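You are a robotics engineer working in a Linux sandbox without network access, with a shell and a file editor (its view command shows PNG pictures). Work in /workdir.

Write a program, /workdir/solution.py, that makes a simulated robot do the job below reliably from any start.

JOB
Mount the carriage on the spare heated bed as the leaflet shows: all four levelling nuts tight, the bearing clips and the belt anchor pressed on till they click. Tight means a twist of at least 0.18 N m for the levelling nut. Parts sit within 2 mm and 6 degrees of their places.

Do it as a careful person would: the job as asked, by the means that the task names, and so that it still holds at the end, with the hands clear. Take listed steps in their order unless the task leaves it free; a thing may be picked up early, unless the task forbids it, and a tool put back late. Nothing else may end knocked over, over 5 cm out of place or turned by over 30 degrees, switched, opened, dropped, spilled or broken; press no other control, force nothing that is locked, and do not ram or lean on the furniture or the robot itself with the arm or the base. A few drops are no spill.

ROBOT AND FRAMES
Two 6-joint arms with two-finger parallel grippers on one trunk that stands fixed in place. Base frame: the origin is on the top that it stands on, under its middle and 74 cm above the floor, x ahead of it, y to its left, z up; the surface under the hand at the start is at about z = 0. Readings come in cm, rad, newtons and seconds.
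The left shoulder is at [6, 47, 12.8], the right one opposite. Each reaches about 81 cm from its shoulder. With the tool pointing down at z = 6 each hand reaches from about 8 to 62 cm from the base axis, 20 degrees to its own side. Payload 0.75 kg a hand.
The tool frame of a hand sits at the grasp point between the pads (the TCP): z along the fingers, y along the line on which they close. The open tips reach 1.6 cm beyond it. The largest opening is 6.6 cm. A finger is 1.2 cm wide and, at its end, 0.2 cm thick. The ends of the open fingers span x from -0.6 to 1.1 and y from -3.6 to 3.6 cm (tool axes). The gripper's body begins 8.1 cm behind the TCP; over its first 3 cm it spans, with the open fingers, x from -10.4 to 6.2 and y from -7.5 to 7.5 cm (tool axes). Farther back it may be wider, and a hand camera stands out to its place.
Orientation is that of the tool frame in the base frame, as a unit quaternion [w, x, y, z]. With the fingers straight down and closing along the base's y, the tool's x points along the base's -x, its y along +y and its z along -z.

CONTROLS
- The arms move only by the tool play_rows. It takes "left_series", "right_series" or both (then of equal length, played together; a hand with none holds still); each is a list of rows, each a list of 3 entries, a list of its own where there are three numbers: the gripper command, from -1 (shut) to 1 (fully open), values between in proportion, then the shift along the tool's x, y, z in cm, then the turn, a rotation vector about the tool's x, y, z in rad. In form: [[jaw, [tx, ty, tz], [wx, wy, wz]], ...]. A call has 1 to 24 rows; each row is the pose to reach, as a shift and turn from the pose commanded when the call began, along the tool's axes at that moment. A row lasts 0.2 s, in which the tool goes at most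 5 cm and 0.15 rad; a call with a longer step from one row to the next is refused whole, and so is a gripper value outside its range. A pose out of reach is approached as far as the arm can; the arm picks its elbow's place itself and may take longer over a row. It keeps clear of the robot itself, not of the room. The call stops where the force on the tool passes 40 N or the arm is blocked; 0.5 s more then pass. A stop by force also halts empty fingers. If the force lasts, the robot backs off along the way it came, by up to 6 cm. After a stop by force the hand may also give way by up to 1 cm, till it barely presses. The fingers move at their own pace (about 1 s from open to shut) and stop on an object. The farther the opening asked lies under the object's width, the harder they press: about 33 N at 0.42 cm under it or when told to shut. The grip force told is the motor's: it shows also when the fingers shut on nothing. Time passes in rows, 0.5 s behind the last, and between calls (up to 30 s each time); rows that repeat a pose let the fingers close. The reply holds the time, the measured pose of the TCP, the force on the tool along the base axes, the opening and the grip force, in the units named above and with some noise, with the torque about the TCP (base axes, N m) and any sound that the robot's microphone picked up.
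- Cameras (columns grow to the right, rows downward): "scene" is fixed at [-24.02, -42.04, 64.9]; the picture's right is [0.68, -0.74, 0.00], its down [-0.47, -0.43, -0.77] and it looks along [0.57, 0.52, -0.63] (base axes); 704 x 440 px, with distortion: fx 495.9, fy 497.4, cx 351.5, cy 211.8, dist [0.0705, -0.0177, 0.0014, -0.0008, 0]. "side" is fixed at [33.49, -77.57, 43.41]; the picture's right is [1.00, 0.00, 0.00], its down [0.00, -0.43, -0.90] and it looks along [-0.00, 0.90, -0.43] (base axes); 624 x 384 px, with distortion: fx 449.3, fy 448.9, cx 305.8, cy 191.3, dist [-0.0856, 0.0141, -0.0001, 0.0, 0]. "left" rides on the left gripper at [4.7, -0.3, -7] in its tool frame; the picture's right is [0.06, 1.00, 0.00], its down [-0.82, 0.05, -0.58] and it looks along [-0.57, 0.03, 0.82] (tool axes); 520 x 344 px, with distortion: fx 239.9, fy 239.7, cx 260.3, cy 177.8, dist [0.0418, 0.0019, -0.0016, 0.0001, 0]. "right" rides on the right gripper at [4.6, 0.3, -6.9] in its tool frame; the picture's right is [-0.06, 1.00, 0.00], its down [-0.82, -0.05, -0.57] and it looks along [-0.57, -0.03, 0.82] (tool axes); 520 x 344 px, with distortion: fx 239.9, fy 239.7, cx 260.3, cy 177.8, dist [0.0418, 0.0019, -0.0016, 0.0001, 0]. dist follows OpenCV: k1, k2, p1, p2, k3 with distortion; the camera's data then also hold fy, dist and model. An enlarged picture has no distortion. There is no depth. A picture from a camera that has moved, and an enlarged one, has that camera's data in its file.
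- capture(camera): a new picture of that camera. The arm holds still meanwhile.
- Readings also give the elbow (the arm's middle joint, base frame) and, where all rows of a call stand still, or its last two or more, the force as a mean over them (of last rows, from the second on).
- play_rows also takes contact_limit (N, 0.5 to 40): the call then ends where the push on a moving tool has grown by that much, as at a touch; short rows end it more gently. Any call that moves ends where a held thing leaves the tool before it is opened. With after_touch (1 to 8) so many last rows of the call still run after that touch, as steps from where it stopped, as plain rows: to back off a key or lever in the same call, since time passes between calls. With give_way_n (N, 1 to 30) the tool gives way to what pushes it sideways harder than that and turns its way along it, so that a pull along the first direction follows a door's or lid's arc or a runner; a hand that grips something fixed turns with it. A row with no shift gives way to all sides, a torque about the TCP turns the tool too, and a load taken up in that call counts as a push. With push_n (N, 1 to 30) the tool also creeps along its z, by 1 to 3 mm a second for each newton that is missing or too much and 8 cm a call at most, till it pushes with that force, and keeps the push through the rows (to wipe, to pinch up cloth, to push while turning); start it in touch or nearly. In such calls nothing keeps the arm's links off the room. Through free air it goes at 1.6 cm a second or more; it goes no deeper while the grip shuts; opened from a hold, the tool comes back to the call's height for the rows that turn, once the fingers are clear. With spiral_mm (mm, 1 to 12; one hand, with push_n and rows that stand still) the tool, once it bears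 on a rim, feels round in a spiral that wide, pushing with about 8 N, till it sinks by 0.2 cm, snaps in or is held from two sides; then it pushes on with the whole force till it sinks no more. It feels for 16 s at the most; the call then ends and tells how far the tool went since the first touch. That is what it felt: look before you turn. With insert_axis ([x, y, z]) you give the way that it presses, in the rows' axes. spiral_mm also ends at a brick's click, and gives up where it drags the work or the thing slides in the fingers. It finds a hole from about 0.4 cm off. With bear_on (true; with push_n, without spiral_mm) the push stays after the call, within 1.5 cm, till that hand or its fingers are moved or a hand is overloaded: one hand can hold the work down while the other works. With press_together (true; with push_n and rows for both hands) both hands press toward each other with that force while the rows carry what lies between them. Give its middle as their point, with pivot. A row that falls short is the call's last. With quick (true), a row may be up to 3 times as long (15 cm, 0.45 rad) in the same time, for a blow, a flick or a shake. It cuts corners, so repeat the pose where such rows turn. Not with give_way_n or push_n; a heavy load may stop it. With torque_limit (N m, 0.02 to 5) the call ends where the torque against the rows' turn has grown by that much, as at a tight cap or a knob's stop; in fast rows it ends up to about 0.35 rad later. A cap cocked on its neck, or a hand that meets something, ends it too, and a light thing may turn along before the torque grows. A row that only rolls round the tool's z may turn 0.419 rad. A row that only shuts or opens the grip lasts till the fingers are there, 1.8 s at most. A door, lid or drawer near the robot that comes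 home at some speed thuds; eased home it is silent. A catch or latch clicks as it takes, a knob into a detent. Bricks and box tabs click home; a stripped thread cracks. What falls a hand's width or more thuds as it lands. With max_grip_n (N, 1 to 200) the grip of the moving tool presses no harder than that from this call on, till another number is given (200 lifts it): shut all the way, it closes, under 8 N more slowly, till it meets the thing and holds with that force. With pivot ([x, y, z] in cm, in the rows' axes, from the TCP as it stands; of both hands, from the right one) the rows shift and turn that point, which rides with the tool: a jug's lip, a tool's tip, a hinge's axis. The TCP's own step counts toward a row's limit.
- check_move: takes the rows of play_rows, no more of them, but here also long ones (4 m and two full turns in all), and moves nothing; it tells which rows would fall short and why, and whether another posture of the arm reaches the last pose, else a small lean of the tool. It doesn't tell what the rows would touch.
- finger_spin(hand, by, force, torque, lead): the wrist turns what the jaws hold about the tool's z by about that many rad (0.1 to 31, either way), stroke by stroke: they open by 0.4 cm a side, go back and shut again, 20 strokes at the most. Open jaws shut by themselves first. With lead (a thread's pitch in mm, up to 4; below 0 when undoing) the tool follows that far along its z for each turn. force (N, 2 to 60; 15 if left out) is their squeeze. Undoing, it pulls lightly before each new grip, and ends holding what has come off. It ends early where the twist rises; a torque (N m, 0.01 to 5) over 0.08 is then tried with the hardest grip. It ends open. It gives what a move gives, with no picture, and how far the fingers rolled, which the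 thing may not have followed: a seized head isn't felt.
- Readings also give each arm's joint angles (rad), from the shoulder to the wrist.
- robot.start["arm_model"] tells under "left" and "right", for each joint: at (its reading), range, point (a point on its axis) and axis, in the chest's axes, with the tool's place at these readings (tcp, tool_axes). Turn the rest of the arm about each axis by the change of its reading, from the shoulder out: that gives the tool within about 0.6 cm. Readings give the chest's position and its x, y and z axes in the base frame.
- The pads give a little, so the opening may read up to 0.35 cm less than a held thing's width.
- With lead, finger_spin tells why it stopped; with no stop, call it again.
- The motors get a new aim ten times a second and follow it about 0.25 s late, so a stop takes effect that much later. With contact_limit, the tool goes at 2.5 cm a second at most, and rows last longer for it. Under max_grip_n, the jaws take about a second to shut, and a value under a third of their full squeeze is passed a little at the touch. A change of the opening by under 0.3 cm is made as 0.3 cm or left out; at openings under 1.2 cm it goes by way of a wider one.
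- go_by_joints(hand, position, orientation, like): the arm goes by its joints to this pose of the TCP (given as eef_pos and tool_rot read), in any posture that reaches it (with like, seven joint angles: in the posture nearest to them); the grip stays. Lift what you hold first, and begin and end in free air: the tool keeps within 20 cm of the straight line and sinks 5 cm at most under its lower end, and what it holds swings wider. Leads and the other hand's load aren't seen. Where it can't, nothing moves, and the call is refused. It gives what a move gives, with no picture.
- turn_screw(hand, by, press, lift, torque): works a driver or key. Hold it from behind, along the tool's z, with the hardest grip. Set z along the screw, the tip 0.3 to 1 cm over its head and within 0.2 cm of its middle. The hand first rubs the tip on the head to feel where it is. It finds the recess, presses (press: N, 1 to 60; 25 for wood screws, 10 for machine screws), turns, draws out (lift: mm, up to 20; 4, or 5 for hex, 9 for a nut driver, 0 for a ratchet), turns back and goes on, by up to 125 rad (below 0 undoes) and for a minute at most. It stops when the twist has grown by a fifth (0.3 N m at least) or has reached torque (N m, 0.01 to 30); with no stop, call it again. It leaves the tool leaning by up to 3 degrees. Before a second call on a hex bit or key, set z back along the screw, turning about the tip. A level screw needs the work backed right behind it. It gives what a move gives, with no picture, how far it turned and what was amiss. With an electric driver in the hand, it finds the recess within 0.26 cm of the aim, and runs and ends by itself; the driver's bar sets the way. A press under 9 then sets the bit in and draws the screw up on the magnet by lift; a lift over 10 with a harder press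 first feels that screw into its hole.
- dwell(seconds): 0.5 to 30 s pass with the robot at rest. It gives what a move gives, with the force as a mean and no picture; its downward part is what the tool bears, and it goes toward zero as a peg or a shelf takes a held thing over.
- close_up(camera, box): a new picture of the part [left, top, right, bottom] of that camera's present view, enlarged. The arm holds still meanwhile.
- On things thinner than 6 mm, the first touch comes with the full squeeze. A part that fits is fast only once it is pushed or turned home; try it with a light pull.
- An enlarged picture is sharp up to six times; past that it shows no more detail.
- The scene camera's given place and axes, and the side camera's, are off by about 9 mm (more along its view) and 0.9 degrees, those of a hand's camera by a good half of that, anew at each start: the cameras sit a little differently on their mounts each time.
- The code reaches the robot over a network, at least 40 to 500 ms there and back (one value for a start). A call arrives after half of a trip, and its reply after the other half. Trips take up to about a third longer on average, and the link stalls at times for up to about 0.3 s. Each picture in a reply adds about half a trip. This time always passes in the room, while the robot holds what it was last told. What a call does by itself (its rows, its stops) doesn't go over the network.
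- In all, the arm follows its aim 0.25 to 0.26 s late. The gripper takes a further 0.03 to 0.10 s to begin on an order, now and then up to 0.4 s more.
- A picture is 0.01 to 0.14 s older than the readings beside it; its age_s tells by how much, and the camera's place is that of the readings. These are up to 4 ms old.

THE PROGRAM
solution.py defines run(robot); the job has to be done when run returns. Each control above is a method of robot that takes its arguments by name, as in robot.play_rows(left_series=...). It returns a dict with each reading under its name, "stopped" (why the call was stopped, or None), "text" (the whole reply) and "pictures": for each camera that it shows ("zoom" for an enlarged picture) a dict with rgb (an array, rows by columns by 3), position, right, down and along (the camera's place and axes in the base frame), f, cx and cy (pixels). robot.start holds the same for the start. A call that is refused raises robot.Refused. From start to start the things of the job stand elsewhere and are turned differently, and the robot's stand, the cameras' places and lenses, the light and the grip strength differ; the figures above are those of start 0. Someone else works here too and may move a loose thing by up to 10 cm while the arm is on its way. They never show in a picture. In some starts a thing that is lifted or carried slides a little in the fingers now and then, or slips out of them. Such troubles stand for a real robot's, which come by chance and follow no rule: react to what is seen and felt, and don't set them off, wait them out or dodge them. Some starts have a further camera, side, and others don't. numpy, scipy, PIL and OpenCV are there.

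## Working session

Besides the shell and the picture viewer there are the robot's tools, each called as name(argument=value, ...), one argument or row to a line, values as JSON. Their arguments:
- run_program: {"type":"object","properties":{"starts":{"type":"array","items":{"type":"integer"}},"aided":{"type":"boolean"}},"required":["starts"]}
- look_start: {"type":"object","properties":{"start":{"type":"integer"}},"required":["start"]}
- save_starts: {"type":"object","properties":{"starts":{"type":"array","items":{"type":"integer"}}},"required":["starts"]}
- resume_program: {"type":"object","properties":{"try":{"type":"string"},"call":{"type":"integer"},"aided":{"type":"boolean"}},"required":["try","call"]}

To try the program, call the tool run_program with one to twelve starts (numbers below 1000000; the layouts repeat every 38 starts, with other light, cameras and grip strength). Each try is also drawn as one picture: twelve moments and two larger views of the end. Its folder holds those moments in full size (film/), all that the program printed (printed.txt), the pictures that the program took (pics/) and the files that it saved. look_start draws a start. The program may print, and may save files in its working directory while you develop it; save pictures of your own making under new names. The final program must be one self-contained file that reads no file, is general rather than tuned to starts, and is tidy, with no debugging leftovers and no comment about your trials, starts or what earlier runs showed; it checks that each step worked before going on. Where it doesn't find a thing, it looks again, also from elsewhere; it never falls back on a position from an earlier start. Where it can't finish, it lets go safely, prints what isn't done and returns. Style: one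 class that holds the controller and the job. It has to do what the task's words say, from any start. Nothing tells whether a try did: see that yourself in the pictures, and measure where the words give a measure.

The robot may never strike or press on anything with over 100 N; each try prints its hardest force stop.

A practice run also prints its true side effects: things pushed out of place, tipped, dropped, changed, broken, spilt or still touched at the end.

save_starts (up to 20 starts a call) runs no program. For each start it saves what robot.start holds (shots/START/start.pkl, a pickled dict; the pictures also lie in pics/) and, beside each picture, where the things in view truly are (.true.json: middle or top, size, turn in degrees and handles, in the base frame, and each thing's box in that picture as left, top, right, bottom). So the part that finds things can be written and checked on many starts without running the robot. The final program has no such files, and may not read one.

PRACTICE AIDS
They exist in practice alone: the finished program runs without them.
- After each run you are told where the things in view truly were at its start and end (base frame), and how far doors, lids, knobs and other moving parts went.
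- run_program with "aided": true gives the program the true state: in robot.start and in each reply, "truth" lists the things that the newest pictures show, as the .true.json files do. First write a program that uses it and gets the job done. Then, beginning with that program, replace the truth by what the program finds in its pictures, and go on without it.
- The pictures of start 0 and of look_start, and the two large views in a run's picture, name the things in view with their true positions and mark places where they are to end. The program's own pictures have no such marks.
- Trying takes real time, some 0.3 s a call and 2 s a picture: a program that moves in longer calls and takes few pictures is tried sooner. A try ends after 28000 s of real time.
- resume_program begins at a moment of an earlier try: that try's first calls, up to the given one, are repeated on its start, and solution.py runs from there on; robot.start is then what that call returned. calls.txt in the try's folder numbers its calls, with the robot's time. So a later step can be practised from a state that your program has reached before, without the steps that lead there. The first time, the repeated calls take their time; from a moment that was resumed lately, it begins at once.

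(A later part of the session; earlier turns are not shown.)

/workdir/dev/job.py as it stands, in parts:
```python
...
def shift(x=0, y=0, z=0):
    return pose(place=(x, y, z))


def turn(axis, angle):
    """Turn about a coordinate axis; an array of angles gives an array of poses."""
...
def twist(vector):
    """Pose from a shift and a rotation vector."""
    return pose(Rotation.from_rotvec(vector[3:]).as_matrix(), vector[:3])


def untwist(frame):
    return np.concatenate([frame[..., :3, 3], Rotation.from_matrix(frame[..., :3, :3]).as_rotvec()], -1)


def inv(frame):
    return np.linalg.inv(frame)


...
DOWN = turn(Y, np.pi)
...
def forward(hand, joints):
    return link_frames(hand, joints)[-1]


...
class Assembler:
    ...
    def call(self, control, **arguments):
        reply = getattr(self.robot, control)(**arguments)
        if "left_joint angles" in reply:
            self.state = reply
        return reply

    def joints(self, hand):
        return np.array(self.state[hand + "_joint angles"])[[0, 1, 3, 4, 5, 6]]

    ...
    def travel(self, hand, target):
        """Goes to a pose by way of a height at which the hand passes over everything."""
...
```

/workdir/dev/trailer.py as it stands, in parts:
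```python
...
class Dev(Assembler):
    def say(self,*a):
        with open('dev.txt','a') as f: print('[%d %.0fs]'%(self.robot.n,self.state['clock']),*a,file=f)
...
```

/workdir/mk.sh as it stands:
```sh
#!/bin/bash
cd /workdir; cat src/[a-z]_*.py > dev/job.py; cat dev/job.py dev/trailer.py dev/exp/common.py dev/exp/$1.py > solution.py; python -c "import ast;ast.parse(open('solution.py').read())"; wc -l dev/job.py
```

```bash
cd /workdir; cat src/d_control.py
```

```text
# ------------------------------------------------------------------- controller and the job

# How far an arm may be from its drawing: joint zeros, camera seat, and the height and lean of its foot.
ARM_SPREAD = np.r_[0.02, 0.01, 0.01, 0.05, 0.05, 0.08, [1.0] * 3, [0.008] * 3, 0.1, 0.1, 0.1, 0.003, 0.003]
TRAVEL_HEIGHT = 13
JAW_GAP = 1.3
LEANS = (0, 10, -10, 20, -20, 30, -30, 38, -38)
ANY_TURN, HALF_TURN = np.arange(0, 360, 15) * DEG, (0, np.pi)
# For each part: the grip that fits it (its spins and leans, the fingertips' height on the part, and where along
# the pads it sits), the turns that leave it the same, and the share of its outline that a good fit explains.
KINDS = {
    "spacer": Record(spins=(), leans=LEANS[:5], height=0.6, pad=0.3, turns=ANY_TURN, score=0.6),
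    "nut": Record(spins=(), leans=(0,), height=0.25, pad=0, turns=ANY_TURN, score=0.35),
    "bearing": Record(spins=(0, 180), leans=LEANS[:3], height=0.45, pad=0.3, turns=HALF_TURN, score=0.55),
    "clip": Record(spins=(90, 270), leans=(0,), height=0.8, pad=0.3, turns=HALF_TURN, score=0.6),
    "anchor": Record(spins=(0, 90, 180, 270), leans=(0,), height=0.9, pad=0.3, turns=HALF_TURN, score=0.6),
}


class Assembler:
    """Drives the two arms and does the job."""

    def __init__(self, robot):
        self.robot = robot
        self.state = robot.start
        self.pictures = robot.start["pictures"]
        self.wood = {name: wood_chroma(picture) for name, picture in self.pictures.items()}
        self.arms = {hand: Record(errors=np.zeros(len(ARM_SPREAD)), command=None, opening=FULL_OPENING,
                                  held=None, fingers=None, sightings=[]) for hand in SIDE}
        self.bed = None
        self.far_edge = np.full(len(GRID), 50.0)
        self.parts = []
        self.mounted = []
        self.carriage = None

    # ---- readings and calibrated kinematics

    def call(self, control, **arguments):
        reply = getattr(self.robot, control)(**arguments)
        if "left_joint angles" in reply:
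            self.state = reply
        return reply

    def joints(self, hand):
        return np.array(self.state[hand + "_joint angles"])[[0, 1, 3, 4, 5, 6]]

    def width(self, hand):
        return self.state[hand + "_gripper_width"]

    @staticmethod
    def foot(hand, errors):
        return shift(6, 47 * SIDE[hand]) @ twist(np.r_[errors[12:], 0]) @ shift(-6, -47 * SIDE[hand])

    def tool(self, hand, joints=None, errors=None):
        """The true pose of the tool at some joint readings."""
        joints = self.joints(hand) if joints is None else joints
        errors = self.arms[hand].errors if errors is None else errors
        return self.foot(hand, errors) @ forward(hand, joints + errors[:6])

    def mount(self, hand, errors=None):
        errors = self.arms[hand].errors if errors is None else errors
        return CAMERA_MOUNT[hand] @ twist(errors[6:12])

    def solve(self, hand, tool):
        """The joint readings at which the tool truly has a pose, or None if it is out of reach."""
        errors = self.arms[hand].errors
        joints = inverse(hand, inv(self.foot(hand, errors)) @ tool)
        if joints is None:
            return None
        joints = joints - errors[:6]
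        inside = (joints > JOINT_RANGE[0]).all() and (joints < JOINT_RANGE[1]).all()
        return joints if inside and clear_of_wall(hand, joints) else None

    # ---- motion

    def resync(self, hand):
        """Makes the arm's command known again after a call that has changed it by itself."""
        arm, joints = self.arms[hand], self.joints(hand)
        arm.command = joints - np.mean(slack(hand, joints, 0), 0)
        target = forward(hand, arm.command)
        self.call("go_by_joints", hand=hand, position=target[:3, 3].tolist(),
                  orientation=np.roll(Rotation.from_matrix(target[:3, :3]).as_quat(), 1).tolist())

    def send(self, hand, commands, **limits):
        """Plays joint commands as rows. Returns the last reply; a stop ends the series."""
        arm, dense = self.arms[hand], []
        for before, after in zip([arm.command] + commands, commands):
            step = untwist(inv(forward(hand, before)) @ forward(hand, after))
            count = int(max(length(step[:3]) / 4.5, length(step[3:]) / 0.14)) + 1
            dense += list(np.linspace(before, after, count + 1)[1:])
        jaw = float(np.clip(2 * arm.opening / FULL_OPENING - 1, -1, 1))
        for batch in np.array_split(np.array(dense), (len(dense) + 19) // 20):
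            steps = untwist(inv(forward(hand, arm.command)) @ forward(hand, batch))
            rows = [[jaw, step[:3].tolist(), step[3:].tolist()] for step in steps]
            reply = self.call("play_rows", **{hand + "_series": rows}, **limits)
            arm.command = batch[-1]
            if reply["stopped"]:
                self.resync(hand)
                break
        return reply

    def follow(self, hand, path, **limits):
        """Drives the joints through a path of readings, leading each by its friction."""
        arm, here = self.arms[hand], self.joints(hand)
        payload = 0.22 if arm.held and arm.held.kind == "carriage" else 0
        moving = np.abs(np.array(path) - here).max(0) > 4e-4
        lag, commands, previous = here - arm.command, [], here
        for joints in path:
            rising, falling = slack(hand, joints, payload)
            if np.abs(joints - here).max() < 0.1:
                rising, falling = np.minimum(rising, lag), np.maximum(falling, lag)
            step = (joints - previous) * moving
            lag = np.where(step > 0, rising, np.where(step < 0, falling, lag))
            commands += [] if commands else [here - lag]
            commands.append(joints - lag)
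            previous = joints
        return self.send(hand, commands, **limits)

    @staticmethod
    def eased(rows):
        """Shares of a way that takes about so many rows, beginning and ending gently."""
        time = np.linspace(0, 1, int(1.3 * rows) + 3)[1:]
        return time - 0.7 * np.sin(2 * np.pi * time) / (2 * np.pi)

    def line(self, hand, target, speed=12, **limits):
        """Moves the tool straight to a true pose."""
        start = self.tool(hand)
        step = untwist(inv(start) @ target)
        rows = max(length(step[:3]) / (0.2 * speed), length(step[3:]) / 0.1)
        path = [self.solve(hand, start @ twist(share * step)) for share in self.eased(rows)]
        path = [joints for joints in path if joints is not None]
        return self.follow(hand, path, **limits) if path else self.state

    def swing(self, hand, goal):
        """Moves by the joints to a set of readings."""
        here = self.joints(hand)
        rows = np.abs((goal - here) / (0.07, 0.07, 0.09, 0.11, 0.11, 0.11)).max()
        return self.follow(hand, [here + share * (goal - here) for share in self.eased(rows)])

    def clearance(self, tool, opening, blocks=()):
        """Least room between the hand and the table, the trunk, the leaflets and some blocks."""
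        points = hand_points(opening)
        margin = np.clip(-0.12 * points[:, 2], 0, 1)
        points = apply(tool, points)
        x, y, z = points.T
        trunk = np.hypot(x + 0.35 * np.maximum(z - 11, 0), y) - np.interp(z, (4, 7, 11, 13, 40), (5.1, 4.3, 3.5, 2.3, 7))
        gaps = [z + 0.3, trunk, np.maximum((np.interp(y, GRID, self.far_edge) - x) * 0.9 + z * 0.43, z - 30)]
        for frame, half, top in blocks:
            local = apply(inv(frame), points)
            gaps.append(np.maximum(length(np.maximum(np.abs(local[:, :2]) - half, 0)), local[:, 2] - top))
        return (np.min(gaps, 0) - margin).min()

    def travel(self, hand, target):
        """Goes to a pose by way of a height at which the hand passes over everything."""
        arm, goal = self.arms[hand], self.solve(hand, target)
        ends = [self.tool(hand), target]
        for height in range(TRAVEL_HEIGHT, 34, 4):
            ways = [self.raised(hand, end, height) for end in ends]
            tools = self.tool(hand, np.linspace(*ways, 15))
            if min(min(self.clearance(tool, arm.opening), tool[2, 3] - 9) for tool in tools[1:-1]) > 0.5:
                break
        if ends[0][2, 3] < height - 0.5:
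            self.line(hand, self.tool(hand, ways[0]), speed=18)
        self.swing(hand, ways[1])
        if length(ways[1] - goal) > 1e-3:
            self.line(hand, target, speed=18)

    def raised(self, hand, tool, height):
        """Joint readings for a pose lifted to a height, drawn toward the shoulder as far as need be."""
        inward = unit(shoulder(hand)[:2] - tool[:2, 3])
        for distance in np.arange(0, 30, 0.5):
            joints = self.solve(hand, shift(*distance * inward, max(0, height - tool[2, 3])) @ tool)
            if joints is not None:
                return joints
        return self.joints(hand)

    def park(self, hand):
        self.travel(hand, shift(34, 47 * SIDE[hand], 20) @ DOWN)

    # ---- pictures

    def look(self, hand, at=None, zoom=3):
        """A picture from a hand, with the camera's calibrated pose; enlarged round a point if one is given."""
        camera = self.tool(hand) @ self.mount(hand)
        if at is None:
            picture = self.call("capture", camera=hand)["pictures"][hand]
        else:
            whole = make_view(self.pictures[hand], self.wood[hand])
            whole.pose, size = camera, np.array(whole.free.shape[::-1])
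            corner = np.clip(project(whole, np.eye(4), at) - size / zoom / 2, 0, size - size / zoom)
            area = np.r_[corner, corner + size / zoom].astype(int).tolist()
            picture = self.call("close_up", camera=hand, box=area)["pictures"]["zoom"]
        view = make_view(picture, self.wood[hand])
        view.pose, view.tool, view.joints = camera, self.tool(hand), self.joints(hand)
        hulls = [(hull + (0, self.width(hand) / 2, 0)) * (1, side, 1) for hull in FINGER_HULLS for side in (-1, 1)]
        view.free = 1 - silhouette(view, view.tool, hulls, 3)
        return view

    def viewpoint(self, hand, point, distance, spin=0.0, lean=0.0, way=0.0):
        """A clear tool pose that points at a place from a distance, leaning out as little as it must."""
        swing = np.arctan2(*(point - shoulder(hand))[1::-1])
        for out, extra in product(np.arange(0, 56, 5) * DEG, (0, 0.5, -0.5, 1.2, -1.2)):
            tool = (shift(*point) @ turn(Z, swing) @ turn(Y, -out) @ turn(Z, way) @ turn(Y, -lean)
                    @ turn(Z, spin + extra - way) @ DOWN @ shift(z=-distance))
            if self.solve(hand, tool) is not None and self.clearance(tool, FULL_OPENING) > 1:
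                return tool
        return None

    # ---- calibration

    def see_fingers(self, hand):
        """Measures where the camera sits on the hand from the outline of the open fingers."""
        view = self.look(hand)
        view.free[:] = 1
        fit = track(view, lambda frame: finger_marks(self.width(hand), (inv(frame) @ view.pose)[:3, 3]), view.tool, [1] * 3 + [0.008] * 3,
                    (28, 20, 12, 6, 3, 2))
        if fit.score > 0.7:
            arm = self.arms[hand]
            arm.fingers = Record(seen=inv(view.pose) @ fit.pose, weights=self.whitening(fit.information, 0.005))
            arm.errors[6:12] = untwist(inv(arm.fingers.seen @ CAMERA_MOUNT[hand]))

    @staticmethod
    def whitening(information, floor, noise=0):
        """Weights that turn the error of a fitted pose into numbers of about one."""
        spread = inv(information / 2 + 1e-6 * np.eye(6)) + np.diag([floor] * 3 + [floor / 30] * 3) ** 2 + noise
        return np.linalg.cholesky(inv(spread)).T

    def see_bed(self, hand):
        """Adds a measurement of the bed from where the hand is to its calibration."""
        view = self.look(hand)
        rough = rough_bed(view, self.bed)
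        fit = None if rough is None else track_shape(view, shape(SOLIDS["bed"]), rough, [1] * 3 + [0.1] * 3, (5, 3, 2, 2))
        if fit and fit.score > 0.7 and fit.count > 120:
            seen = inv(view.pose) @ fit.pose
            wobble = 7e-4 * jacobian(lambda joints: untwist(inv(self.tool(hand, joints) @ self.mount(hand) @ seen) @ fit.pose), view.joints)
            self.arms[hand].sightings.append((view.joints, seen, self.whitening(fit.information, 0.01, wobble @ wobble.T)))

    def adjust(self):
        """Fits both arms' errors and the bed's place to all that the cameras have measured."""
        def unpack(scaled):
            bed = shift(*scaled[:2] * 3) @ self.bed @ turn(Z, scaled[2] * 0.1)
            return bed, dict(zip(SIDE, scaled[3:].reshape(2, -1) * ARM_SPREAD))

        def misses(scaled):
            bed, errors = unpack(scaled)
            out = [scaled]
            for hand, arm in self.arms.items():
                mount = self.mount(hand, errors[hand])
                if arm.fingers:
                    out.append(arm.fingers.weights @ untwist(inv(mount @ arm.fingers.seen)))
                if arm.sightings:
                    joints, seen, weights = map(np.array, zip(*arm.sightings))
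                    apart = untwist(inv(self.tool(hand, joints, errors[hand]) @ mount @ seen) @ bed)
                    out.append(np.einsum("nij,nj->ni", weights, apart).ravel())
            return np.concatenate(out)

        start = np.concatenate([np.zeros(3)] + [arm.errors / ARM_SPREAD for arm in self.arms.values()])
        start = least_squares(misses, start, max_nfev=6).x
        self.bed, errors = unpack(least_squares(misses, start, loss="soft_l1", f_scale=2, max_nfev=30).x)
        for hand, arm in self.arms.items():
            arm.errors = errors[hand]

    def find_bed(self):
        """Finds the bed roughly: with a fixed camera, else by looking over the table with the hands."""
        for name in self.wood.keys() - SIDE.keys():
            self.bed = rough_bed(make_view(self.call("capture", camera=name)["pictures"][name], self.wood[name]))
            if self.bed is not None:
                break
        for hand, x, y in product(SIDE, (30, 40, 20), (10, 0, 20)):
            if self.bed is None:
                self.travel(hand, self.viewpoint(hand, np.array([x, y, 0]), 28))
                self.bed = rough_bed(self.look(hand))
                self.park(hand)
        if self.bed is None:
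            raise RuntimeError("the bed was not found")
        self.bed = shift(*self.bed[:2, 3], BED_HEIGHT) @ turn(Z, heading(self.bed) % np.pi)
        self.far_edge[:] = self.bed[0, 3] + 18

    def calibrate(self, hand):
        arm = self.arms[hand]
        for k, spin in enumerate([0, 0.9, 1.7, 2.5, -2.5, -1.7, -0.9, 0.2, 1.3, 2.1, -2.1, -1.3, -0.4, 0.5]):
            if len(arm.sightings) >= 8 and arm.fingers:
                return
            distance = (13, 19)[k % 2]
            tool = self.viewpoint(hand, self.bed[:3, 3], distance, spin)
            aim = self.bed[:3, 3] + (0 if tool is None else 4 * tool[:3, 0] * (1, 1, 0))
            tool = self.viewpoint(hand, aim, distance, spin, 0.2, 2.4 * k)
            if tool is None:
                continue
            self.travel(hand, tool)
            if not arm.fingers:
                self.see_fingers(hand)
            self.see_bed(hand)
            if len(arm.sightings) == 2:
                self.adjust()
        if len(arm.sightings) < 5:
            raise RuntimeError(f"the {hand} arm could not be calibrated on the bed")
```

```bash
cd /workdir; cat src/e_find.py src/f_handle.py src/g_place.py; cat dev/trailer.py dev/exp/common.py dev/exp/e3.py
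```

```text
    # ---- finding the parts

    def notice(self, view):
        """Brings the list of loose parts up to date with a picture."""
        seen = []
        for kind in RESTS:
            for border in patches(view, kind):
                found = guesses(view, border, kind, 0) if stands_alone(view, border) else []
                if found and found[0].share > 0.5 and self.on_table(found[0].pose[:3, 3]):
                    part = next(guess for guess in found if guess.rest is RESTS[kind][0])
                    part.range = length(part.pose[:3, 3] - view.pose[:3, 3])
                    seen.append(part)
        for part in seen:
            same = [old for old in self.parts if old.kind == part.kind and length(old.pose[:2, 3] - part.pose[:2, 3]) < 1.5]
            if not same:
                self.parts.append(part)
            elif part.range < same[0].range:
                vars(same[0]).update(vars(part))
        return seen

    def on_table(self, place):
        on_bed = (np.abs(apply(inv(self.bed), place)[:2]) < (12.5, 10)).all()
        return not on_bed and place[0] < np.interp(place[1], GRID, self.far_edge) + 1 and length(place[:2] - self.bed[:2, 3]) < 58

    def survey(self, hand):
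        """Looks over a hand's half of the table."""
        views = []
        if hand == "right":
            y = self.bed[1, 3] - 27
            stops = [(x, y, 0) for x in (4, 15, 26, 37, 48)]
        else:
            y = self.bed[1, 3] + 12
            stops = [(x, y, 0) for x in (50, 39, 28)] + [(25, y, 2.4), (14, y - 8, 2.4)]
        for x, y, spin in stops:
            point = np.array([x, y, 0])
            tool = self.viewpoint(hand, point, 23, spin - np.arctan2(*(point - shoulder(hand))[1::-1]))
            if tool is not None:
                self.travel(hand, tool)
                views.append(self.look(hand))
        return views

    # ---- choosing grips

    def blocks(self, besides=None):
        """What stands on the table, as frames with their half sides and heights."""
        out = [(self.bed, (12.4, 9.9), 0.3)] + [(self.bed @ shift(x, y), (0.8, 0.8), STUD_HEIGHT) for x, y in STUDS]
        out += [(part.pose, part.rest.size[:2] / 2, part.rest.size[2]) for part in self.parts if part is not besides]
        out += [(self.bed @ part.pose, part.rest.size[:2] / 2, part.rest.size[2]) for part in self.mounted]
        if self.carriage is not None and besides is not self.carriage:
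            out.append((self.carriage.pose, (11.1, 8.6), 0.9))
        return out

    @staticmethod
    def grips(part, fitting):
        """Ways to hold a part, the best first, each with the tool's pose in the part's frame."""
        kind, size = KINDS[part.kind], part.rest.size
        spins = np.arange(0, 360, 15) if part.rest.round else kind.spins if fitting else (0, 90, 180, 270)
        for lean, spin in product(kind.leans if fitting else LEANS, spins):
            across = spin % 180 == 90
            grip = (shift(z=kind.height + 0.5 * abs(np.sin(lean * DEG))) @ turn(Z, spin * DEG) @ turn(Y, lean * DEG)
                    @ DOWN @ shift(-kind.pad, 0, -TIP[2]))
            yield Record(tool=grip, width=size[0 if across else 1], cost=abs(lean) / 10 + (spin not in kind.spins) * (not part.rest.round))

    def reaches(self, hand, tool, opening, blocks=()):
        """Whether a hand can come down to a pose with room to spare."""
        above = shift(z=4) @ tool
        return (self.solve(hand, tool) is not None and self.solve(hand, above) is not None
                and self.clearance(tool, opening, blocks) > 0.2 and self.clearance(above, opening) > 0.2)

    def effort(self, hand, tool):
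        """Prefers a wrist near the middle of its range and an arm that isn't stretched."""
        joints = self.solve(hand, tool)
        return 0.2 * abs(joints[5]) + 0.5 * abs(joints[3]) + 4 * max(0, 0.7 - joints[2])

    def best_grip(self, hand, part, fitting):
        near = [block for block in self.blocks(part) if length(block[0][:2, 3] - part.pose[:2, 3]) < 12 + max(block[1])]
        best = None
        for grip in self.grips(part, fitting):
            tool, opening = part.pose @ grip.tool, grip.width + JAW_GAP
            if (best is None or grip.cost < best.cost) and self.reaches(hand, tool, opening, near):
                grip.cost += self.effort(hand, tool) + 2 * max(0, 0.7 - self.clearance(tool, opening, near))
                best = grip if best is None or grip.cost < best.cost else best
        return best

    def best_turn(self, hand, kind, offset, place, lift, blocks=()):
        """Of the equal ways to set a held part at a place, the one that is easiest for the hand, or None."""
        ways = [place @ turn(Z, angle) for angle in KINDS[kind].turns]
        ways = [way for way in ways if self.reaches(hand, way @ shift(z=max(0, lift - 3)) @ inv(offset), 4, blocks)]
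        return min(ways, key=lambda way: self.effort(hand, way @ inv(offset)), default=None)

    # ---- picking up

    def set_jaws(self, hand, opening, **limits):
        arm = self.arms[hand]
        arm.opening = opening
        return self.send(hand, [arm.command] * 2, **limits)

    def settle(self, hand, target, tolerance=0.12):
        """Brings the tool to a pose, making up for what friction has left over."""
        for _ in range(4):
            miss = untwist(inv(self.tool(hand)) @ target)
            if length(miss[:3]) < tolerance and length(miss[3:]) < 0.015:
                break
            self.line(hand, target, speed=6)

    def refit(self, view, part):
        """Fits a loose part closely in a picture. Tells whether it is there."""
        starts = [part.pose]
        if part.kind == "bearing":
            start, strength = find_rings(view, part.pose, 1.2, np.arange(0, 180, 5) * DEG)
            starts = [start] * int(strength > 0.15)
        else:
            for border in patches(view, part.kind):
                starts += [guess.pose for guess in guesses(view, border, part.kind, part.pose[2, 3])
                           if guess.rest is part.rest and length(guess.pose[:2, 3] - part.pose[:2, 3]) < 2]
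        fits = [track_shape(view, part.rest.body, start, (0.5, 0.5, 0.07, 0.004, 0.004, 0.3), (10, 6, 3, 2)) for start in starts]
        best = max(fits, key=lambda fit: fit.count, default=None)
        if best is None or best.score < KINDS[part.kind].score or best.count < 20:
            return False
        part.pose = shift(*best.pose[:3, 3]) @ turn(Z, heading(best.pose))
        if part.rest.round:
            part.pose = shift(*best.pose[:3, 3])
        elif (inv(part.pose) @ starts[0])[0, 0] < 0 and part.kind != "bearing":
            part.pose = part.pose @ turn(Z, np.pi)
        return True

    def pick(self, hand, part, fitting):
        """Takes a loose part. Tells whether the hand holds it."""
        arm, grip = self.arms[hand], self.best_grip(hand, part, fitting)
        arm.opening = min(FULL_OPENING, grip.width + JAW_GAP)
        self.travel(hand, shift(z=4) @ part.pose @ grip.tool)
        if not self.refit(self.look(hand, part.pose[:3, 3], 2.5), part):
            return False
        grip = self.best_grip(hand, part, fitting)
        if grip is None:
            return False
        above = shift(z=part.rest.size[2] - KINDS[part.kind].height + 0.5)
        if length(untwist(inv(self.tool(hand)) @ part.pose @ grip.tool)[3:]) > 0.5:
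            self.swing(hand, self.solve(hand, shift(z=4) @ part.pose @ grip.tool))
        tool = part.pose @ grip.tool
        self.line(hand, above @ tool)
        self.settle(hand, above @ tool, 0.2)
        before = part.pose
        if not self.refit(self.look(hand, part.pose[:3, 3], 2.5), part):
            return False
        tool = shift(*part.pose[:3, 3] - before[:3, 3]) @ tool
        self.settle(hand, above @ tool, 0.2)
        self.line(hand, tool, speed=5)
        self.settle(hand, tool)
        offset = inv(self.tool(hand)) @ part.pose
        self.set_jaws(hand, 0)
        self.parts.remove(part)
        arm.held = Record(kind=part.kind, rest=part.rest, width=self.width(hand), offset=shift(y=-offset[1, 3]) @ offset)
        self.line(hand, shift(z=3) @ self.tool(hand), speed=6)
        return True

    # ---- guiding a part home

    def see_held(self, hand, view):
        """Measures how the held part sits in the fingers, and hides it in the picture."""
        held = self.arms[hand].held
        prior = view.tool @ held.offset
        fit = track_shape(view, held.rest.body, prior, (0.15, 0.15, 0.1, 0.02, 0.02, 0.05), (14, 8, 4, 2))
        if fit.score > KINDS[held.kind].score:
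            held.offset = inv(view.tool) @ fit.pose
        view.free = view.free & ~silhouette(view, view.tool @ held.offset, held.rest.hulls, 4)
        return fit

    def work_shape(self):
        """The bed with all that is on it so far, in the bed's frame."""
        backdrop = [solid for part in self.mounted for solid in moved(part.pose, part.rest.solids) if solid[2] == part.kind]
        return shape(SOLIDS["bed"], backdrop)

    def gauge(self, hand, work, zoom=2):
        """Sees the held part and the work in one picture. Gives the work's pose as this hand sees it."""
        held = self.arms[hand].held
        view = self.look(hand, (self.tool(hand) @ held.offset)[:3, 3], zoom)
        self.see_held(hand, view)
        fit = track_shape(view, self.work_shape(), self.bed, (0.2, 0.2, 0.07, 0.003, 0.003, 0.004), (8, 4, 2), work)
        return fit.pose if fit.score > 0.5 else work

    def nudge(self, hand, point, way, spin):
        """Shifts a point of the tool sideways and turns it about the upright, by the wrist joints alone."""
        here, start = self.joints(hand), self.tool(hand)

        def effect(wrist):
            tool = self.tool(hand, np.r_[here[:3], wrist])
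            return np.r_[apply(tool, point)[:2], heading(tool @ inv(start))]

        goal = here + np.r_[0, 0, 0, np.linalg.solve(jacobian(effect, here[3:]), np.r_[way[:2], spin])]
        self.follow(hand, [(here + goal) / 2, goal])

    def align(self, hand, work, seat, height, tolerance):
        """Brings the held part to a height over its seat, and in line with it."""
        held = self.arms[hand].held
        for _ in range(4):
            work = self.gauge(hand, work)
            now, goal = self.tool(hand) @ held.offset, work @ seat @ shift(z=height)
            if held.rest.round:
                goal = goal @ turn(Z, heading(inv(goal) @ now))
            miss, spin = goal[:3, 3] - now[:3, 3], heading(inv(now) @ goal)
            self.say('align %.2f' % height, miss, np.array([spin, tilt(inv(now) @ goal)]) / DEG, untwist(inv(self.bed) @ work)[:3], held.offset[:3, 3])
            if length(miss[:2]) > 0.3 or abs(miss[2]) > 0.2 or tilt(inv(now) @ goal) > 2 * DEG:
                self.line(hand, goal @ inv(held.offset), speed=6)
            elif length(miss[:2]) > tolerance or abs(spin) > tolerance / 3:
                self.nudge(hand, held.offset[:3, 3], miss, spin)
            else:
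                break
        return work

    def height_over(self, hand, place):
        return (inv(place) @ self.tool(hand) @ self.arms[hand].held.offset)[2, 3]

    def lower(self, hand, place, height, speed=4):
        """Moves the held part along its seat's axis. Gives how far above that height it has stayed."""
        held = self.arms[hand].held
        self.line(hand, place @ shift(z=height) @ inv(held.offset), speed=speed)
        self.say('lower', height, untwist(inv(place) @ self.tool(hand) @ held.offset) * [1, 1, 1, 57, 57, 57], self.state[hand + '_wrist_force'], self.width(hand))
        return self.height_over(hand, place) - height

    def let_go(self, hand):
        arm = self.arms[hand]
        self.set_jaws(hand, self.width(hand) + 1)
        arm.held = None
        self.line(hand, shift(z=4) @ self.tool(hand), speed=8)

    def insert(self, hand, seat, entry):
        """Brings the held part home. Tells whether it has gone all the way."""
        held = self.arms[hand].held
        place = self.best_turn(hand, held.kind, held.offset, self.bed @ seat, entry)
        seat = inv(self.bed) @ place
        self.travel(hand, place @ shift(z=entry + 1.2) @ inv(held.offset))
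        work = self.align(hand, self.bed, seat, entry + 1.2, 0.2)
        for _ in range(4):
            work = self.align(hand, work, seat, entry + 0.3, 0.03)
            place = work @ seat
            if self.lower(hand, place, entry - 0.5) < 0.25 and self.lower(hand, place, -0.1) < 0.3:
                return True
            self.lower(hand, place, entry + 0.3)
        return False


import sys; sys.path.insert(0,'/workdir/dev')
import harness, copy, traceback
np.set_printoptions(precision=2,suppress=True,linewidth=200)
RESUME=None
class Dev(Assembler):
    def say(self,*a):
        with open('dev.txt','a') as f: print('[%d %.0fs]'%(self.robot.n,self.state['clock']),*a,file=f)
    def look(self,hand,*a,**k):
        v=super().look(hand,*a,**k);v.n=self.robot.n
        self.robot.note('look',hand=hand,pose=v.pose,tool=v.tool,joints=v.joints,width=self.width(hand),wood=v.wood,bed=self.bed);return v
    def follow(self,hand,path,**k):
        q0=self.joints(hand);c0=self.arms[hand].command.copy();r=super().follow(hand,path,**k);h=self.arms[hand].held
        self.robot.note('follow',hand=hand,q0=q0,c0=c0,path=np.array(path),q=self.joints(hand),c=self.arms[hand].command.copy(),held=h and h.kind)
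        if r.get('stopped'): self.say('STOPPED',r['stopped'])
        return r
    def snapshot(self,name):
        pickle_state={k:v for k,v in vars(self).items() if k not in('robot','state')}
        harness.pickle.dump((self.robot.n,pickle_state),open('snap_%s.pkl'%name,'wb'))
    def restore(self,path):
        n,st=harness.pickle.load(open(path,'rb'));vars(self).update(st)
        for p in self.parts+self.mounted+[a.held for a in self.arms.values()]+[self.carriage]:
            if p is not None and p.kind in RESTS: p.rest=min(RESTS[p.kind],key=lambda r:np.abs(r.frame[:3,:3]-p.rest.frame[:3,:3]).sum())
        self.robot.n=n
_ts=track_shape
def track_shape(view,body,*a,**k):
    f=_ts(view,body,*a,**k)
    JOB.robot.note('fit',view=getattr(view,'n',None),pose=f.pose,score=f.score,count=f.count,edges=getattr(f,'edges',None));return f
def run(robot):
    global JOB
    robot=harness.Logged(robot)
    if RESUME: JOB=job=Dev.__new__(Dev);job.robot=robot;job.state=robot.start;job.restore(RESUME)
    else: JOB=job=Dev(robot)
    try: experiment(job)
    except Exception: traceback.print_exc(file=sys.stdout)
    finally:
        robot.save();print('press',job.state.get('hardest press of base, trunk or arm so far'),'stops',job.state.get('stops so far'))
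def setup(j):
    for h in SIDE: j.resync(h);j.park(h)
    j.find_bed();V=[]
    for h in SIDE:
        j.calibrate(h);j.adjust();V+=j.survey(h);j.park(h)
    j.far_edge=far_edge(V,j.bed[0,3]+13)
    for v in V: j.notice(v)
    j.say(j.bed[:3,3],j.far_edge[20:160:5]);j.say([(p.kind,*p.pose[:2,3].round(1).tolist(),round(float(p.share),2)) for p in j.parts])
    j.snapshot('cal')
def experiment(j):
    if not RESUME: setup(j)
    h='right'
    for x,y in sorted(STUDS,key=lambda s:apply(j.bed,(*s,0))[1])[:2]:
        p=min([p for p in j.parts if p.kind=='spacer'],key=lambda p:p.pose[1,3])
        ok=j.pick(h,p,True);j.say('pick',ok,p.pose[:3,3],j.width(h))
        if not ok: break
        ok=j.insert(h,shift(x,y),STUD_HEIGHT);j.say('insert',ok)
        j.let_go(h);j.look(h)
```

```bash
cd /workdir; cat dev/off.py dev/harness.py dev/ed.py dev/fs.py dev/plan.py; cat dev/exp/e4.py; ls runs; ls start0/pics
```

```text
import sys,os,glob,pickle,json; os.chdir('/workdir'); sys.path.insert(0,'/workdir/dev')
from job import *
from sheet import sheet
np.set_printoptions(precision=2,suppress=True,linewidth=200)
def rundir(n,s=None): return glob.glob('/workdir/runs/%03d_start%s*'%(n,'' if s is None else s))[0] if s is None else '/workdir/runs/%03d_start%d'%(n,s)
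def loadlog(n,s=None):
    d=rundir(n,s);L=pickle.load(open(d+'/log.pkl','rb'));F=sorted([f for f in glob.glob(d+'/pics/*.png') if not os.path.basename(f).startswith('000')],key=lambda f:int(os.path.basename(f).split('_')[0]))
    E=[e for e in L if e.get('r',{}).get('pictures')]
    for e,f in zip(E[::-1],F[::-1]): e['file']=f
    return L
def picture(d,e):
    (c,p),=e['r']['pictures'].items();p=dict(p);p['rgb']=cv2.imread(e['file'])[...,::-1];return p
def views(n,s=None,only=None):
    d=rundir(n,s);L=loadlog(n,s);out=[]
    for a,b in zip(L,L[1:]):
        if b.get('tag')=='look' and (only is None or b['n'] in only):
            v=make_view(picture(d,a),b['wood']);v.pose,v.tool,v.joints,v.n,v.hand,v.bed,v.width=b['pose'],b['tool'],b['joints'],b['n'],b['hand'],b['bed'],b['width']
            hulls=[(hull+(0,b['width']/2,0))*(1,side,1) for hull in FINGER_HULLS for side in(-1,1)]
            v.free=1-silhouette(v,v.tool,hulls,3);out.append(v)
    return out
def show(v,k=1,mask=True):
    im=cv2.resize(v.image[...,::-1],None,fx=k,fy=k,interpolation=cv2.INTER_CUBIC).clip(0,255);im=(255*(im/255.)**.8).astype(np.uint8)
    if mask: cv2.drawContours(im,cv2.findContours(cv2.resize(v.free,None,fx=k,fy=k,interpolation=0),1,1)[0],-1,(255,255,0),1)
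    return im
def dots(im,v,fit,k):
    if fit.count:
        r=edge_errors(v,fit.pose,fit.edges)
        for p,e in zip(project(v,fit.pose,fit.edges.points),r): cv2.circle(im,tuple(np.round(((p+.5)*k-.5)*16).astype(int)),16,(0,255,0) if abs(e)<max(1,v.focal[0]/500) else (255,0,255),-1,cv2.LINE_AA,4)
def hueim(v):
    hue_mask(v,'wood');c=np.array([(90,130,170),(120,0,255),(0,0,130),(0,255,255),(0,130,255),(255,0,0),(230,230,230),(0,0,0)],np.uint8)
    return c[v.hues]*v.free[...,None]
def truth(s):
    d={}
    for c in('scene','side','left','right'):
        for t in json.load(open(f'/workdir/shots/{s%38}/pics/000_{c}.true.json'))['things']: d[t['name'],tuple(t['centre'])]=t
    return list(d.values())
def fitsheet(n,s,calls,cols=2,k=1.5,out='/workdir/v/a.png',draw=True):
    L=loadlog(n,s);ims=[]
    for v in views(n,s,calls):
        im=show(v,k,False)
        for e in L:
            if draw and e.get('tag')=='fit' and e['view']==v.n: dots(im,v,Record(**e),k)
        cv2.putText(im,'%d '%v.n+' '.join('%.2f/%d'%(e['score'],e['count']) for e in L if e.get('tag')=='fit' and e['view']==v.n)[:70],(5,20),0,.6,(255,255,255),2)
        ims.append(im)
    sheet(ims,out,cols)
def wire(im,v,frame,solids,k,col=(0,255,0)):
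    for base,way,m in solids:
        for ring in (base,base+way):
            P=np.concatenate([np.linspace(a,b,6) for a,b in zip(ring,np.roll(ring,-1,0))])
            cv2.polylines(im,[np.round(((project(v,frame,P)+.5)*k-.5)*16).astype(np.int32)],True,col,1,cv2.LINE_AA,4)
import pickle, time, numpy as np
class Logged:
    def __init__(s,robot):
        s._r=robot;s.start=robot.start;s.Refused=robot.Refused;s.log=[];s.n=0;s.t0=time.time()
    def __getattr__(s,name):
        f=getattr(s._r,name)
        def g(**kw):
            try: r=f(**kw)
            except s.Refused as e:
                s.n+=1;s.log.append(dict(n=s.n,name=name,kw=kw,refused=str(e)));raise
            s.n+=1
            rr={k:v for k,v in r.items() if k!='pictures'}
            rr['pictures']={c:{k:v for k,v in p.items() if k!='rgb'} for c,p in r.get('pictures',{}).items()}
            s.log.append(dict(n=s.n,name=name,kw=kw,r=rr,t=time.time()-s.t0));return r
        return g
    def note(s,tag,**kw): s.log.append(dict(n=s.n,name='note',tag=tag,**kw))
    def save(s): pickle.dump(s.log,open('log.pkl','wb'))
def sub(f,*pairs):
    f='/workdir/src/'+f if '/' not in f else f
    s=open(f).read()
    for a,b in zip(pairs[::2],pairs[1::2]):
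        assert a in s,(f,a[:70]);s=s.replace(a,b)
    open(f,'w').write(s)
def between(f,a,b,new):
    f='/workdir/src/'+f if '/' not in f else f
    s=open(f).read();i=s.index(a);j=len(s) if b is None else s.index(b,i+1)
    open(f,'w').write(s[:i]+new+s[j:])
from off import *
a=sys.argv;n,s=int(a[1]),int(a[2]);calls=[int(x) for x in a[3].split(',')] if len(a)>3 else None
if calls is None: print([(e['n'],e['hand'][0]) for e in loadlog(n,s) if e.get('tag')=='look'])
else: fitsheet(n,s,calls,int(a[4]) if len(a)>4 else 2,float(a[5]) if len(a)>5 else 1.3,draw=len(a)<7)
from off import *
beds=pickle.load(open('dev/beds.pkl','rb'))
NAME={'silicone spacer':'spacer','linear bearing':'bearing','levelling nut':'nut','bearing clip':'clip','belt anchor':'anchor'}
class R: start={'pictures':{}}
def job(s):
    j=Assembler(R);x,y,yaw=beds[s][:3];j.bed=shift(x,y,1.1)@turn(Z,np.pi/2);j.far_edge[:]=x+22
    j.far_edge[GRID<y-19]=80;j.far_edge[GRID>y+30]=80
    for t in truth(s):
        p=shift(*t['centre'][:2],0)@turn(Z,t['yaw']*DEG)
        if t['name'] in NAME:
            k=NAME[t['name']];j.parts.append(Record(kind=k,rest=RESTS[k][0],pose=p if not RESTS[k][0].round else shift(*p[:3,3])))
        elif t['name']=='bed carriage': j.carriage=Record(kind='carriage',pose=shift(z=t['centre'][2]-.25)@p)
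    for p in j.parts:
        if p.pose[0,3]>x+19.5 and p.pose[1,3]<y-8: j.far_edge[GRID<p.pose[1,3]+5]=80
    return j
if __name__=='__main__':
  for s in range(38):
    j=job(s);out=[]
    for p in j.parts:
        g={h:j.best_grip(h,p,True) for h in SIDE}
        if not any(g.values()):
            g={h:j.best_grip(h,p,False) for h in SIDE}
            out.append('%s(%.0f,%.0f):%s'%(p.kind,*p.pose[:2,3],'/'.join('%s%.1f'%(h[0],v.cost) for h,v in g.items() if v) or 'NONE'))
        elif not g['right']: out.append('L-'+p.kind[0])
    print(s,np.round(beds[s][:2],1),' '.join(out),flush=True)
RESUME='/workdir/runs/009_start0/snap_cal.pkl'
def experiment(j):
    h='right';arm=j.arms[h]
    j.travel(h,shift(38,-2,12)@turn(Z,.95)@DOWN)
    c0=arm.command.copy();T0=forward(h,c0);R=turn(Z,.95)
    def go(d):
        c=c0+np.array(d)/1000;T=forward(h,c)
        j.call('go_by_joints',hand=h,position=T[:3,3].tolist(),orientation=np.roll(Rotation.from_matrix(T[:3,:3]).as_quat(),1).tolist(),like=np.insert(c,2,0).tolist())
        s=j.state
        j.say(np.round(d).astype(int),((j.joints(h)-c)*1000).round().astype(int),(np.array(s[h+'_eef_pos'])-T0[:3,3])@R[:3,:3],np.array(s[h+'_wrist_force'])@R[:3,:3])
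    for k in list(range(0,8))+list(range(7,-9,-1))+list(range(-7,1)): go([0,0,0,0,2*k,0])
    for k in list(range(0,10))+list(range(9,-6,-1)): go([0,0,3*k,0,-3*k,0])
    for k in list(range(0,8))+list(range(7,-5,-1)): go([2*k,0,0,0,0,2*k])
    print(j.state['text'][:300])
003_start0
004_start0
005_start0
006_start0
006_start3
006_start4
007_start0
007_start3
008_start0
008_start14
009_start0
010_start0
011_start0
012_start0
013_start0
014_start0
000_left.json
000_left.png
000_right.json
000_right.png
000_scene.json
000_scene.png
000_side.json
000_side.png
```

View /workdir/start0/pics/000_scene.png

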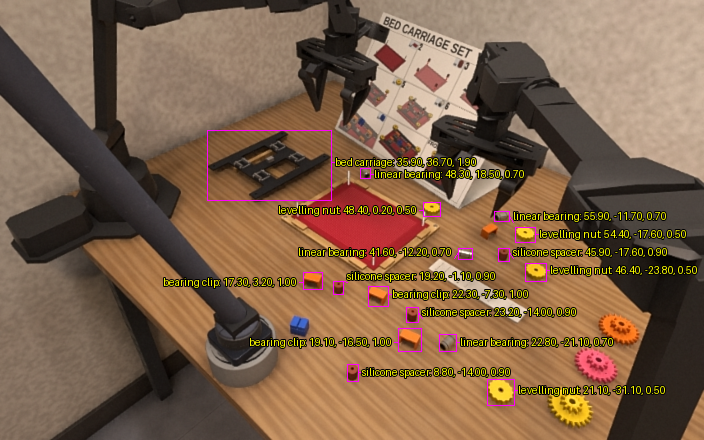

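```bash
cd /workdir; ls -l --time-style=full-iso runs/006_start*/log.pkl runs/007_start*/log.pkl runs/008_start*/log.pkl runs/00[678]_start*/pics/00[12]* | awk '{print $7,$9}'; cat > dev/exp/e4.py <<'E'
RESUME='/workdir/runs/009_start0/snap_cal.pkl'
import time
def experiment(j):
    h='right';arm=j.arms[h]
    j.travel(h,shift(38,-2,12)@turn(Z,.95)@DOWN)
    c0=arm.command.copy();T0=forward(h,c0);R=turn(Z,.95)
    def rows(rs): j.call('play_rows',right_series=[[1,list(map(float,r[:3])),list(map(float,r[3:]))] for r in rs])
    for name,dith in (('none',[]),('z.02',[[0,0,.02*(-1)**k,0,0,0] for k in range(10)]),('z.1',[[0,0,.1*(-1)**k,0,0,0] for k in range(10)]),('y.1',[[0,.1*(-1)**k,0,0,0,0] for k in range(10)]),('rz',[[0,0,0,0,0,.03*(-1)**k] for k in range(10)])):
        for away in ([3,0,0,0,0,0],[-3,0,0,0,0,0],[0,0,0,0,.13,0],[0,0,0,0,-.13,0]):
            a=twist(np.array(away,float));rows([untwist(a)]*2);b=inv(a)
            rows([untwist(b)]+[untwist(b@twist(np.array(d,float))) for d in dith]+[untwist(b)])
            q1=j.joints(h);t=time.time();j.call('dwell',seconds=30);t=time.time()-t
            j.say(name,away,((q1-c0)*1000).round().astype(int),((j.joints(h)-c0)*1000).round().astype(int),(np.array(j.state[h+'_eef_pos'])-T0[:3,3])@R[:3,:3],round(t,1))
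E
./mk.sh e4
```

```text
17:07:52.010240797 runs/006_start0/log.pkl
17:07:54.706240896 runs/006_start3/log.pkl
17:08:00.510241108 runs/006_start4/log.pkl
17:33:21.259199272 runs/007_start0/log.pkl
17:33:23.791298191 runs/007_start3/log.pkl
17:38:38.742308294 runs/008_start0/log.pkl
17:38:20.634307632 runs/008_start14/log.pkl
1175 dev/job.pyls: cannot access 'runs/00[678]_start*/pics/00[12]*': No such file or directory
```

resume_program(
  try="runs/009_start0",
  call=75,
)

```text
start 0: the program ran to its end; ended at 864 s after 63 calls; force stops 0; side effects: none; picture: runs/015_start0/film.png
truly, at the start (base frame, cm): bed carriage middle [35.9, 36.7, 1.9], turned 180.0 degrees; silicone spacer middle [19.2, -1.1, 0.9], turned 89.0 degrees; linear bearing middle [22.8, -21.1, 0.7], turned 86.0 degrees; silicone spacer middle [45.9, -17.6, 0.9], turned 175.0 degrees; linear bearing middle [41.6, -12.2, 0.7], turned 26.0 degrees; silicone spacer middle [8.8, -14.0, 0.9], turned -115.0 degrees; linear bearing middle [48.3, 18.5, 0.7], turned -29.0 degrees; silicone spacer middle [23.2, -14.0, 0.9], turned -141.0 degrees; linear bearing middle [55.9, -11.7, 0.7], turned 67.0 degrees; levelling nut middle [48.4, 0.2, 0.5], turned -101.0 degrees; levelling nut middle [21.1, -31.1, 0.5], turned 8.0 degrees; levelling nut middle [54.4, -17.6, 0.5], turned 127.0 degrees; levelling nut middle [46.4, -23.8, 0.5], turned -53.0 degrees; bearing clip middle [17.3, 3.2, 1.0], turned -65.0 degrees; bearing clip middle [22.3, -7.3, 1.0], turned -76.0 degrees; bearing clip middle [19.1, -16.5, 1.0], turned -76.0 degrees
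truly, at the end (base frame, cm): bed carriage middle [35.9, 36.7, 1.9], turned 180.0 degrees; silicone spacer middle [19.2, -1.1, 0.9], turned 89.0 degrees; linear bearing middle [22.8, -21.1, 0.7], turned 86.0 degrees; silicone spacer middle [45.9, -17.6, 0.9], turned 175.0 degrees; linear bearing middle [41.6, -12.2, 0.7], turned 26.0 degrees; silicone spacer middle [8.8, -14.0, 0.9], turned -115.0 degrees; linear bearing middle [48.3, 18.5, 0.7], turned -29.0 degrees; silicone spacer middle [23.2, -14.0, 0.9], turned -141.0 degrees; linear bearing middle [55.9, -11.7, 0.7], turned 67.0 degrees; levelling nut middle [48.4, 0.2, 0.5], turned -101.0 degrees; levelling nut middle [21.1, -31.1, 0.5], turned 8.0 degrees; levelling nut middle [54.4, -17.6, 0.5], turned 127.0 degrees; levelling nut middle [46.4, -23.8, 0.5], turned -53.0 degrees; bearing clip middle [17.3, 3.2, 1.0], turned -65.0 degrees; bearing clip middle [22.3, -7.3, 1.0], turned -76.0 degrees; bearing clip middle [19.1, -16.5, 1.0], turned -76.0 degrees
press None stops None
```

```bash
cd /workdir; cat runs/015_start0/dev.txt
```

```text
[81 208s] none [3, 0, 0, 0, 0, 0] [ 2  2 25  2 -7 -1] [ 0 10 17  2 -3 -3] [-0.19  0.04 -1.02] 5.9
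[84 241s] none [-3, 0, 0, 0, 0, 0] [ -2  17  64   2 -24  -6] [  0   2  71   2 -28  -6] [-0.69 -0.03 -2.26] 7.6
[87 274s] none [0, 0, 0, 0, 0.13, 0] [ -2  14  71   3 -29  -3] [ -2  -4  79   2 -33  -3] [-0.71 -0.03 -2.22] 5.7
[90 307s] none [0, 0, 0, 0, -0.13, 0] [  0 -35  93  -2 -43   2] [  0 -26  83  -2 -40   2] [-0.67  0.01 -1.03] 6.3
[93 342s] z.02 [3, 0, 0, 0, 0, 0] [  2 -37  95  -2 -43   1] [  2 -30  86  -2 -40   1] [-0.7   0.04 -1.01] 5.7
[96 377s] z.02 [-3, 0, 0, 0, 0, 0] [  0   0  90  -2 -43  -1] [  2 -11  86  -2 -40  -1] [-0.7   0.08 -2.01] 5.7
[99 412s] z.02 [0, 0, 0, 0, 0.13, 0] [  0  10  78   0 -33   4] [  2  -5  83   0 -36   4] [-0.72  0.07 -2.22] 6.5
[102 447s] z.02 [0, 0, 0, 0, -0.13, 0] [  2 -33  86  -5 -38   4] [  2 -26  88  -4 -40   4] [-0.75  0.08 -1.16] 6.2
[105 482s] z.1 [3, 0, 0, 0, 0, 0] [  5 -33  86  -4 -36   6] [  3 -28  90  -4 -40   6] [-0.8   0.15 -1.21] 5.9
[108 515s] z.1 [-3, 0, 0, 0, 0, 0] [   0  246 -373   -4  183  -10] [  -2  221 -348   -4  171   -8] [ 1.86 -0.14 -2.09] 5.4
[111 550s] z.1 [0, 0, 0, 0, 0.13, 0] [  -2   24   51   -9 -134    1] [   0   10   57  -11 -138    1] [ 1.79 -0.19 -2.05] 6.9
[114 584s] z.1 [0, 0, 0, 0, -0.13, 0] [   2  -18   69  -14 -145    4] [   0  -11   60  -14 -143    2] [ 1.8  -0.2  -0.95] 5.9
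[117 619s] y.1 [3, 0, 0, 0, 0, 0] [   2  -18   60  -14 -141    2] [   2   -9   55  -14 -139    2] [ 1.84 -0.13 -0.93] 6.4
[120 654s] y.1 [-3, 0, 0, 0, 0, 0] [   2   -7  113  -14 -166    2] [   2  -21  118  -14 -169    2] [ 1.25 -0.1  -2.18] 5.4
[123 689s] y.1 [0, 0, 0, 0, 0.13, 0] [   0    0   99   -5 -155   -1] [   0  -14  104   -7 -159   -1] [ 1.31 -0.14 -2.15] 5.8
[126 724s] y.1 [0, 0, 0, 0, -0.13, 0] [   2  -47  121   -9 -173    2] [   0  -42  121   -9 -173    2] [ 1.24 -0.1  -1.13] 6.0
[129 759s] rz [3, 0, 0, 0, 0, 0] [   3  -47  120  -12 -169   -1] [   3  -40  114  -12 -167   -1] [ 1.3  -0.08 -1.  ] 6.4
[132 794s] rz [-3, 0, 0, 0, 0, 0] [   2   -4  106  -11 -159   -5] [   0  -18  106   -7 -159    1] [ 1.3 -0.1 -2.1] 5.8
[135 829s] rz [0, 0, 0, 0, 0.13, 0] [   0   -7  109  -12 -164    1] [   2  -19  106  -14 -162    1] [ 1.36 -0.11 -1.95] 6.8
[138 864s] rz [0, 0, 0, 0, -0.13, 0] [   2  -42  107  -12 -160    2] [   2  -35  104  -12 -157    2] [ 1.32 -0.12 -0.97] 6.7
```

```bash
cd /workdir; cat > dev/exp/e4.py <<'E'
RESUME='/workdir/runs/009_start0/snap_cal.pkl'
import time
def experiment(j):
    h='right';arm=j.arms[h]
    j.travel(h,shift(36,-8,8)@turn(Z,.95)@DOWN)
    c0=arm.command.copy();T0=forward(h,c0);R=turn(Z,.95)
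    def rows(rs): j.call('play_rows',right_series=[[1,list(map(float,r[:3])),list(map(float,r[3:]))] for r in rs])
    for name,dith in (('none',[]),('z.02',[[0,0,.02*(-1)**k,0,0,0] for k in range(10)]),('z.1',[[0,0,.1*(-1)**k,0,0,0] for k in range(10)]),('y.1',[[0,.1*(-1)**k,0,0,0,0] for k in range(10)]),('y.03',[[0,.03*(-1)**k,0,0,0,0] for k in range(4)]),('rz',[[0,0,0,0,0,.03*(-1)**k] for k in range(10)])):
        for away in ([3,0,0,0,0,0],[-3,0,0,0,0,0],[0,0,0,0,.13,0],[0,0,0,0,-.13,0],[0,0,0,0,.015,0],[0,0,0,0,-.015,0]):
            a=twist(np.array(away,float));rows([untwist(a)]*2);b=inv(a)
            rows([untwist(b)]+[untwist(b@twist(np.array(d,float))) for d in dith]+[untwist(b)])
            j.say(name,away,((j.joints(h)-c0)*1000).round().astype(int),(np.array(j.state[h+'_eef_pos'])-T0[:3,3])@R[:3,:3])
E
./mk.sh e4
```

```text
1175 dev/job.py
```

resume_program(
  try="runs/009_start0",
  call=75,
)

```text
start 0: the program ran to its end; ended at 306 s after 74 calls; force stops 0; side effects: none; picture: runs/016_start0/film.png
truly, at the start (base frame, cm): bed carriage middle [35.9, 36.7, 1.9], turned 180.0 degrees; silicone spacer middle [19.2, -1.1, 0.9], turned 89.0 degrees; linear bearing middle [22.8, -21.1, 0.7], turned 86.0 degrees; silicone spacer middle [45.9, -17.6, 0.9], turned 175.0 degrees; linear bearing middle [41.6, -12.2, 0.7], turned 26.0 degrees; silicone spacer middle [8.8, -14.0, 0.9], turned -115.0 degrees; linear bearing middle [48.3, 18.5, 0.7], turned -29.0 degrees; silicone spacer middle [23.2, -14.0, 0.9], turned -141.0 degrees; linear bearing middle [55.9, -11.7, 0.7], turned 67.0 degrees; levelling nut middle [48.4, 0.2, 0.5], turned -101.0 degrees; levelling nut middle [21.1, -31.1, 0.5], turned 8.0 degrees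; levelling nut middle [54.4, -17.6, 0.5], turned 127.0 degrees; levelling nut middle [46.4, -23.8, 0.5], turned -53.0 degrees; bearing clip middle [17.3, 3.2, 1.0], turned -65.0 degrees; bearing clip middle [22.3, -7.3, 1.0], turned -76.0 degrees; bearing clip middle [19.1, -16.5, 1.0], turned -76.0 degrees
truly, at the end (base frame, cm): bed carriage middle [35.9, 36.7, 1.9], turned 180.0 degrees; silicone spacer middle [19.2, -1.1, 0.9], turned 89.0 degrees; linear bearing middle [22.8, -21.1, 0.7], turned 86.0 degrees; silicone spacer middle [45.9, -17.6, 0.9], turned 175.0 degrees; linear bearing middle [41.6, -12.2, 0.7], turned 26.0 degrees; silicone spacer middle [8.8, -14.0, 0.9], turned -115.0 degrees; linear bearing middle [48.3, 18.5, 0.7], turned -29.0 degrees; silicone spacer middle [23.2, -14.0, 0.9], turned -141.0 degrees; linear bearing middle [55.9, -11.7, 0.7], turned 67.0 degrees; levelling nut middle [48.4, 0.2, 0.5], turned -101.0 degrees; levelling nut middle [21.1, -31.1, 0.5], turned 8.0 degrees; levelling nut middle [54.4, -17.6, 0.5], turned 127.0 degrees; levelling nut middle [46.4, -23.8, 0.5], turned -53.0 degrees; bearing clip middle [17.3, 3.2, 1.0], turned -65.0 degrees; bearing clip middle [22.3, -7.3, 1.0], turned -76.0 degrees; bearing clip middle [19.1, -16.5, 1.0], turned -76.0 degrees
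press None stops None
```

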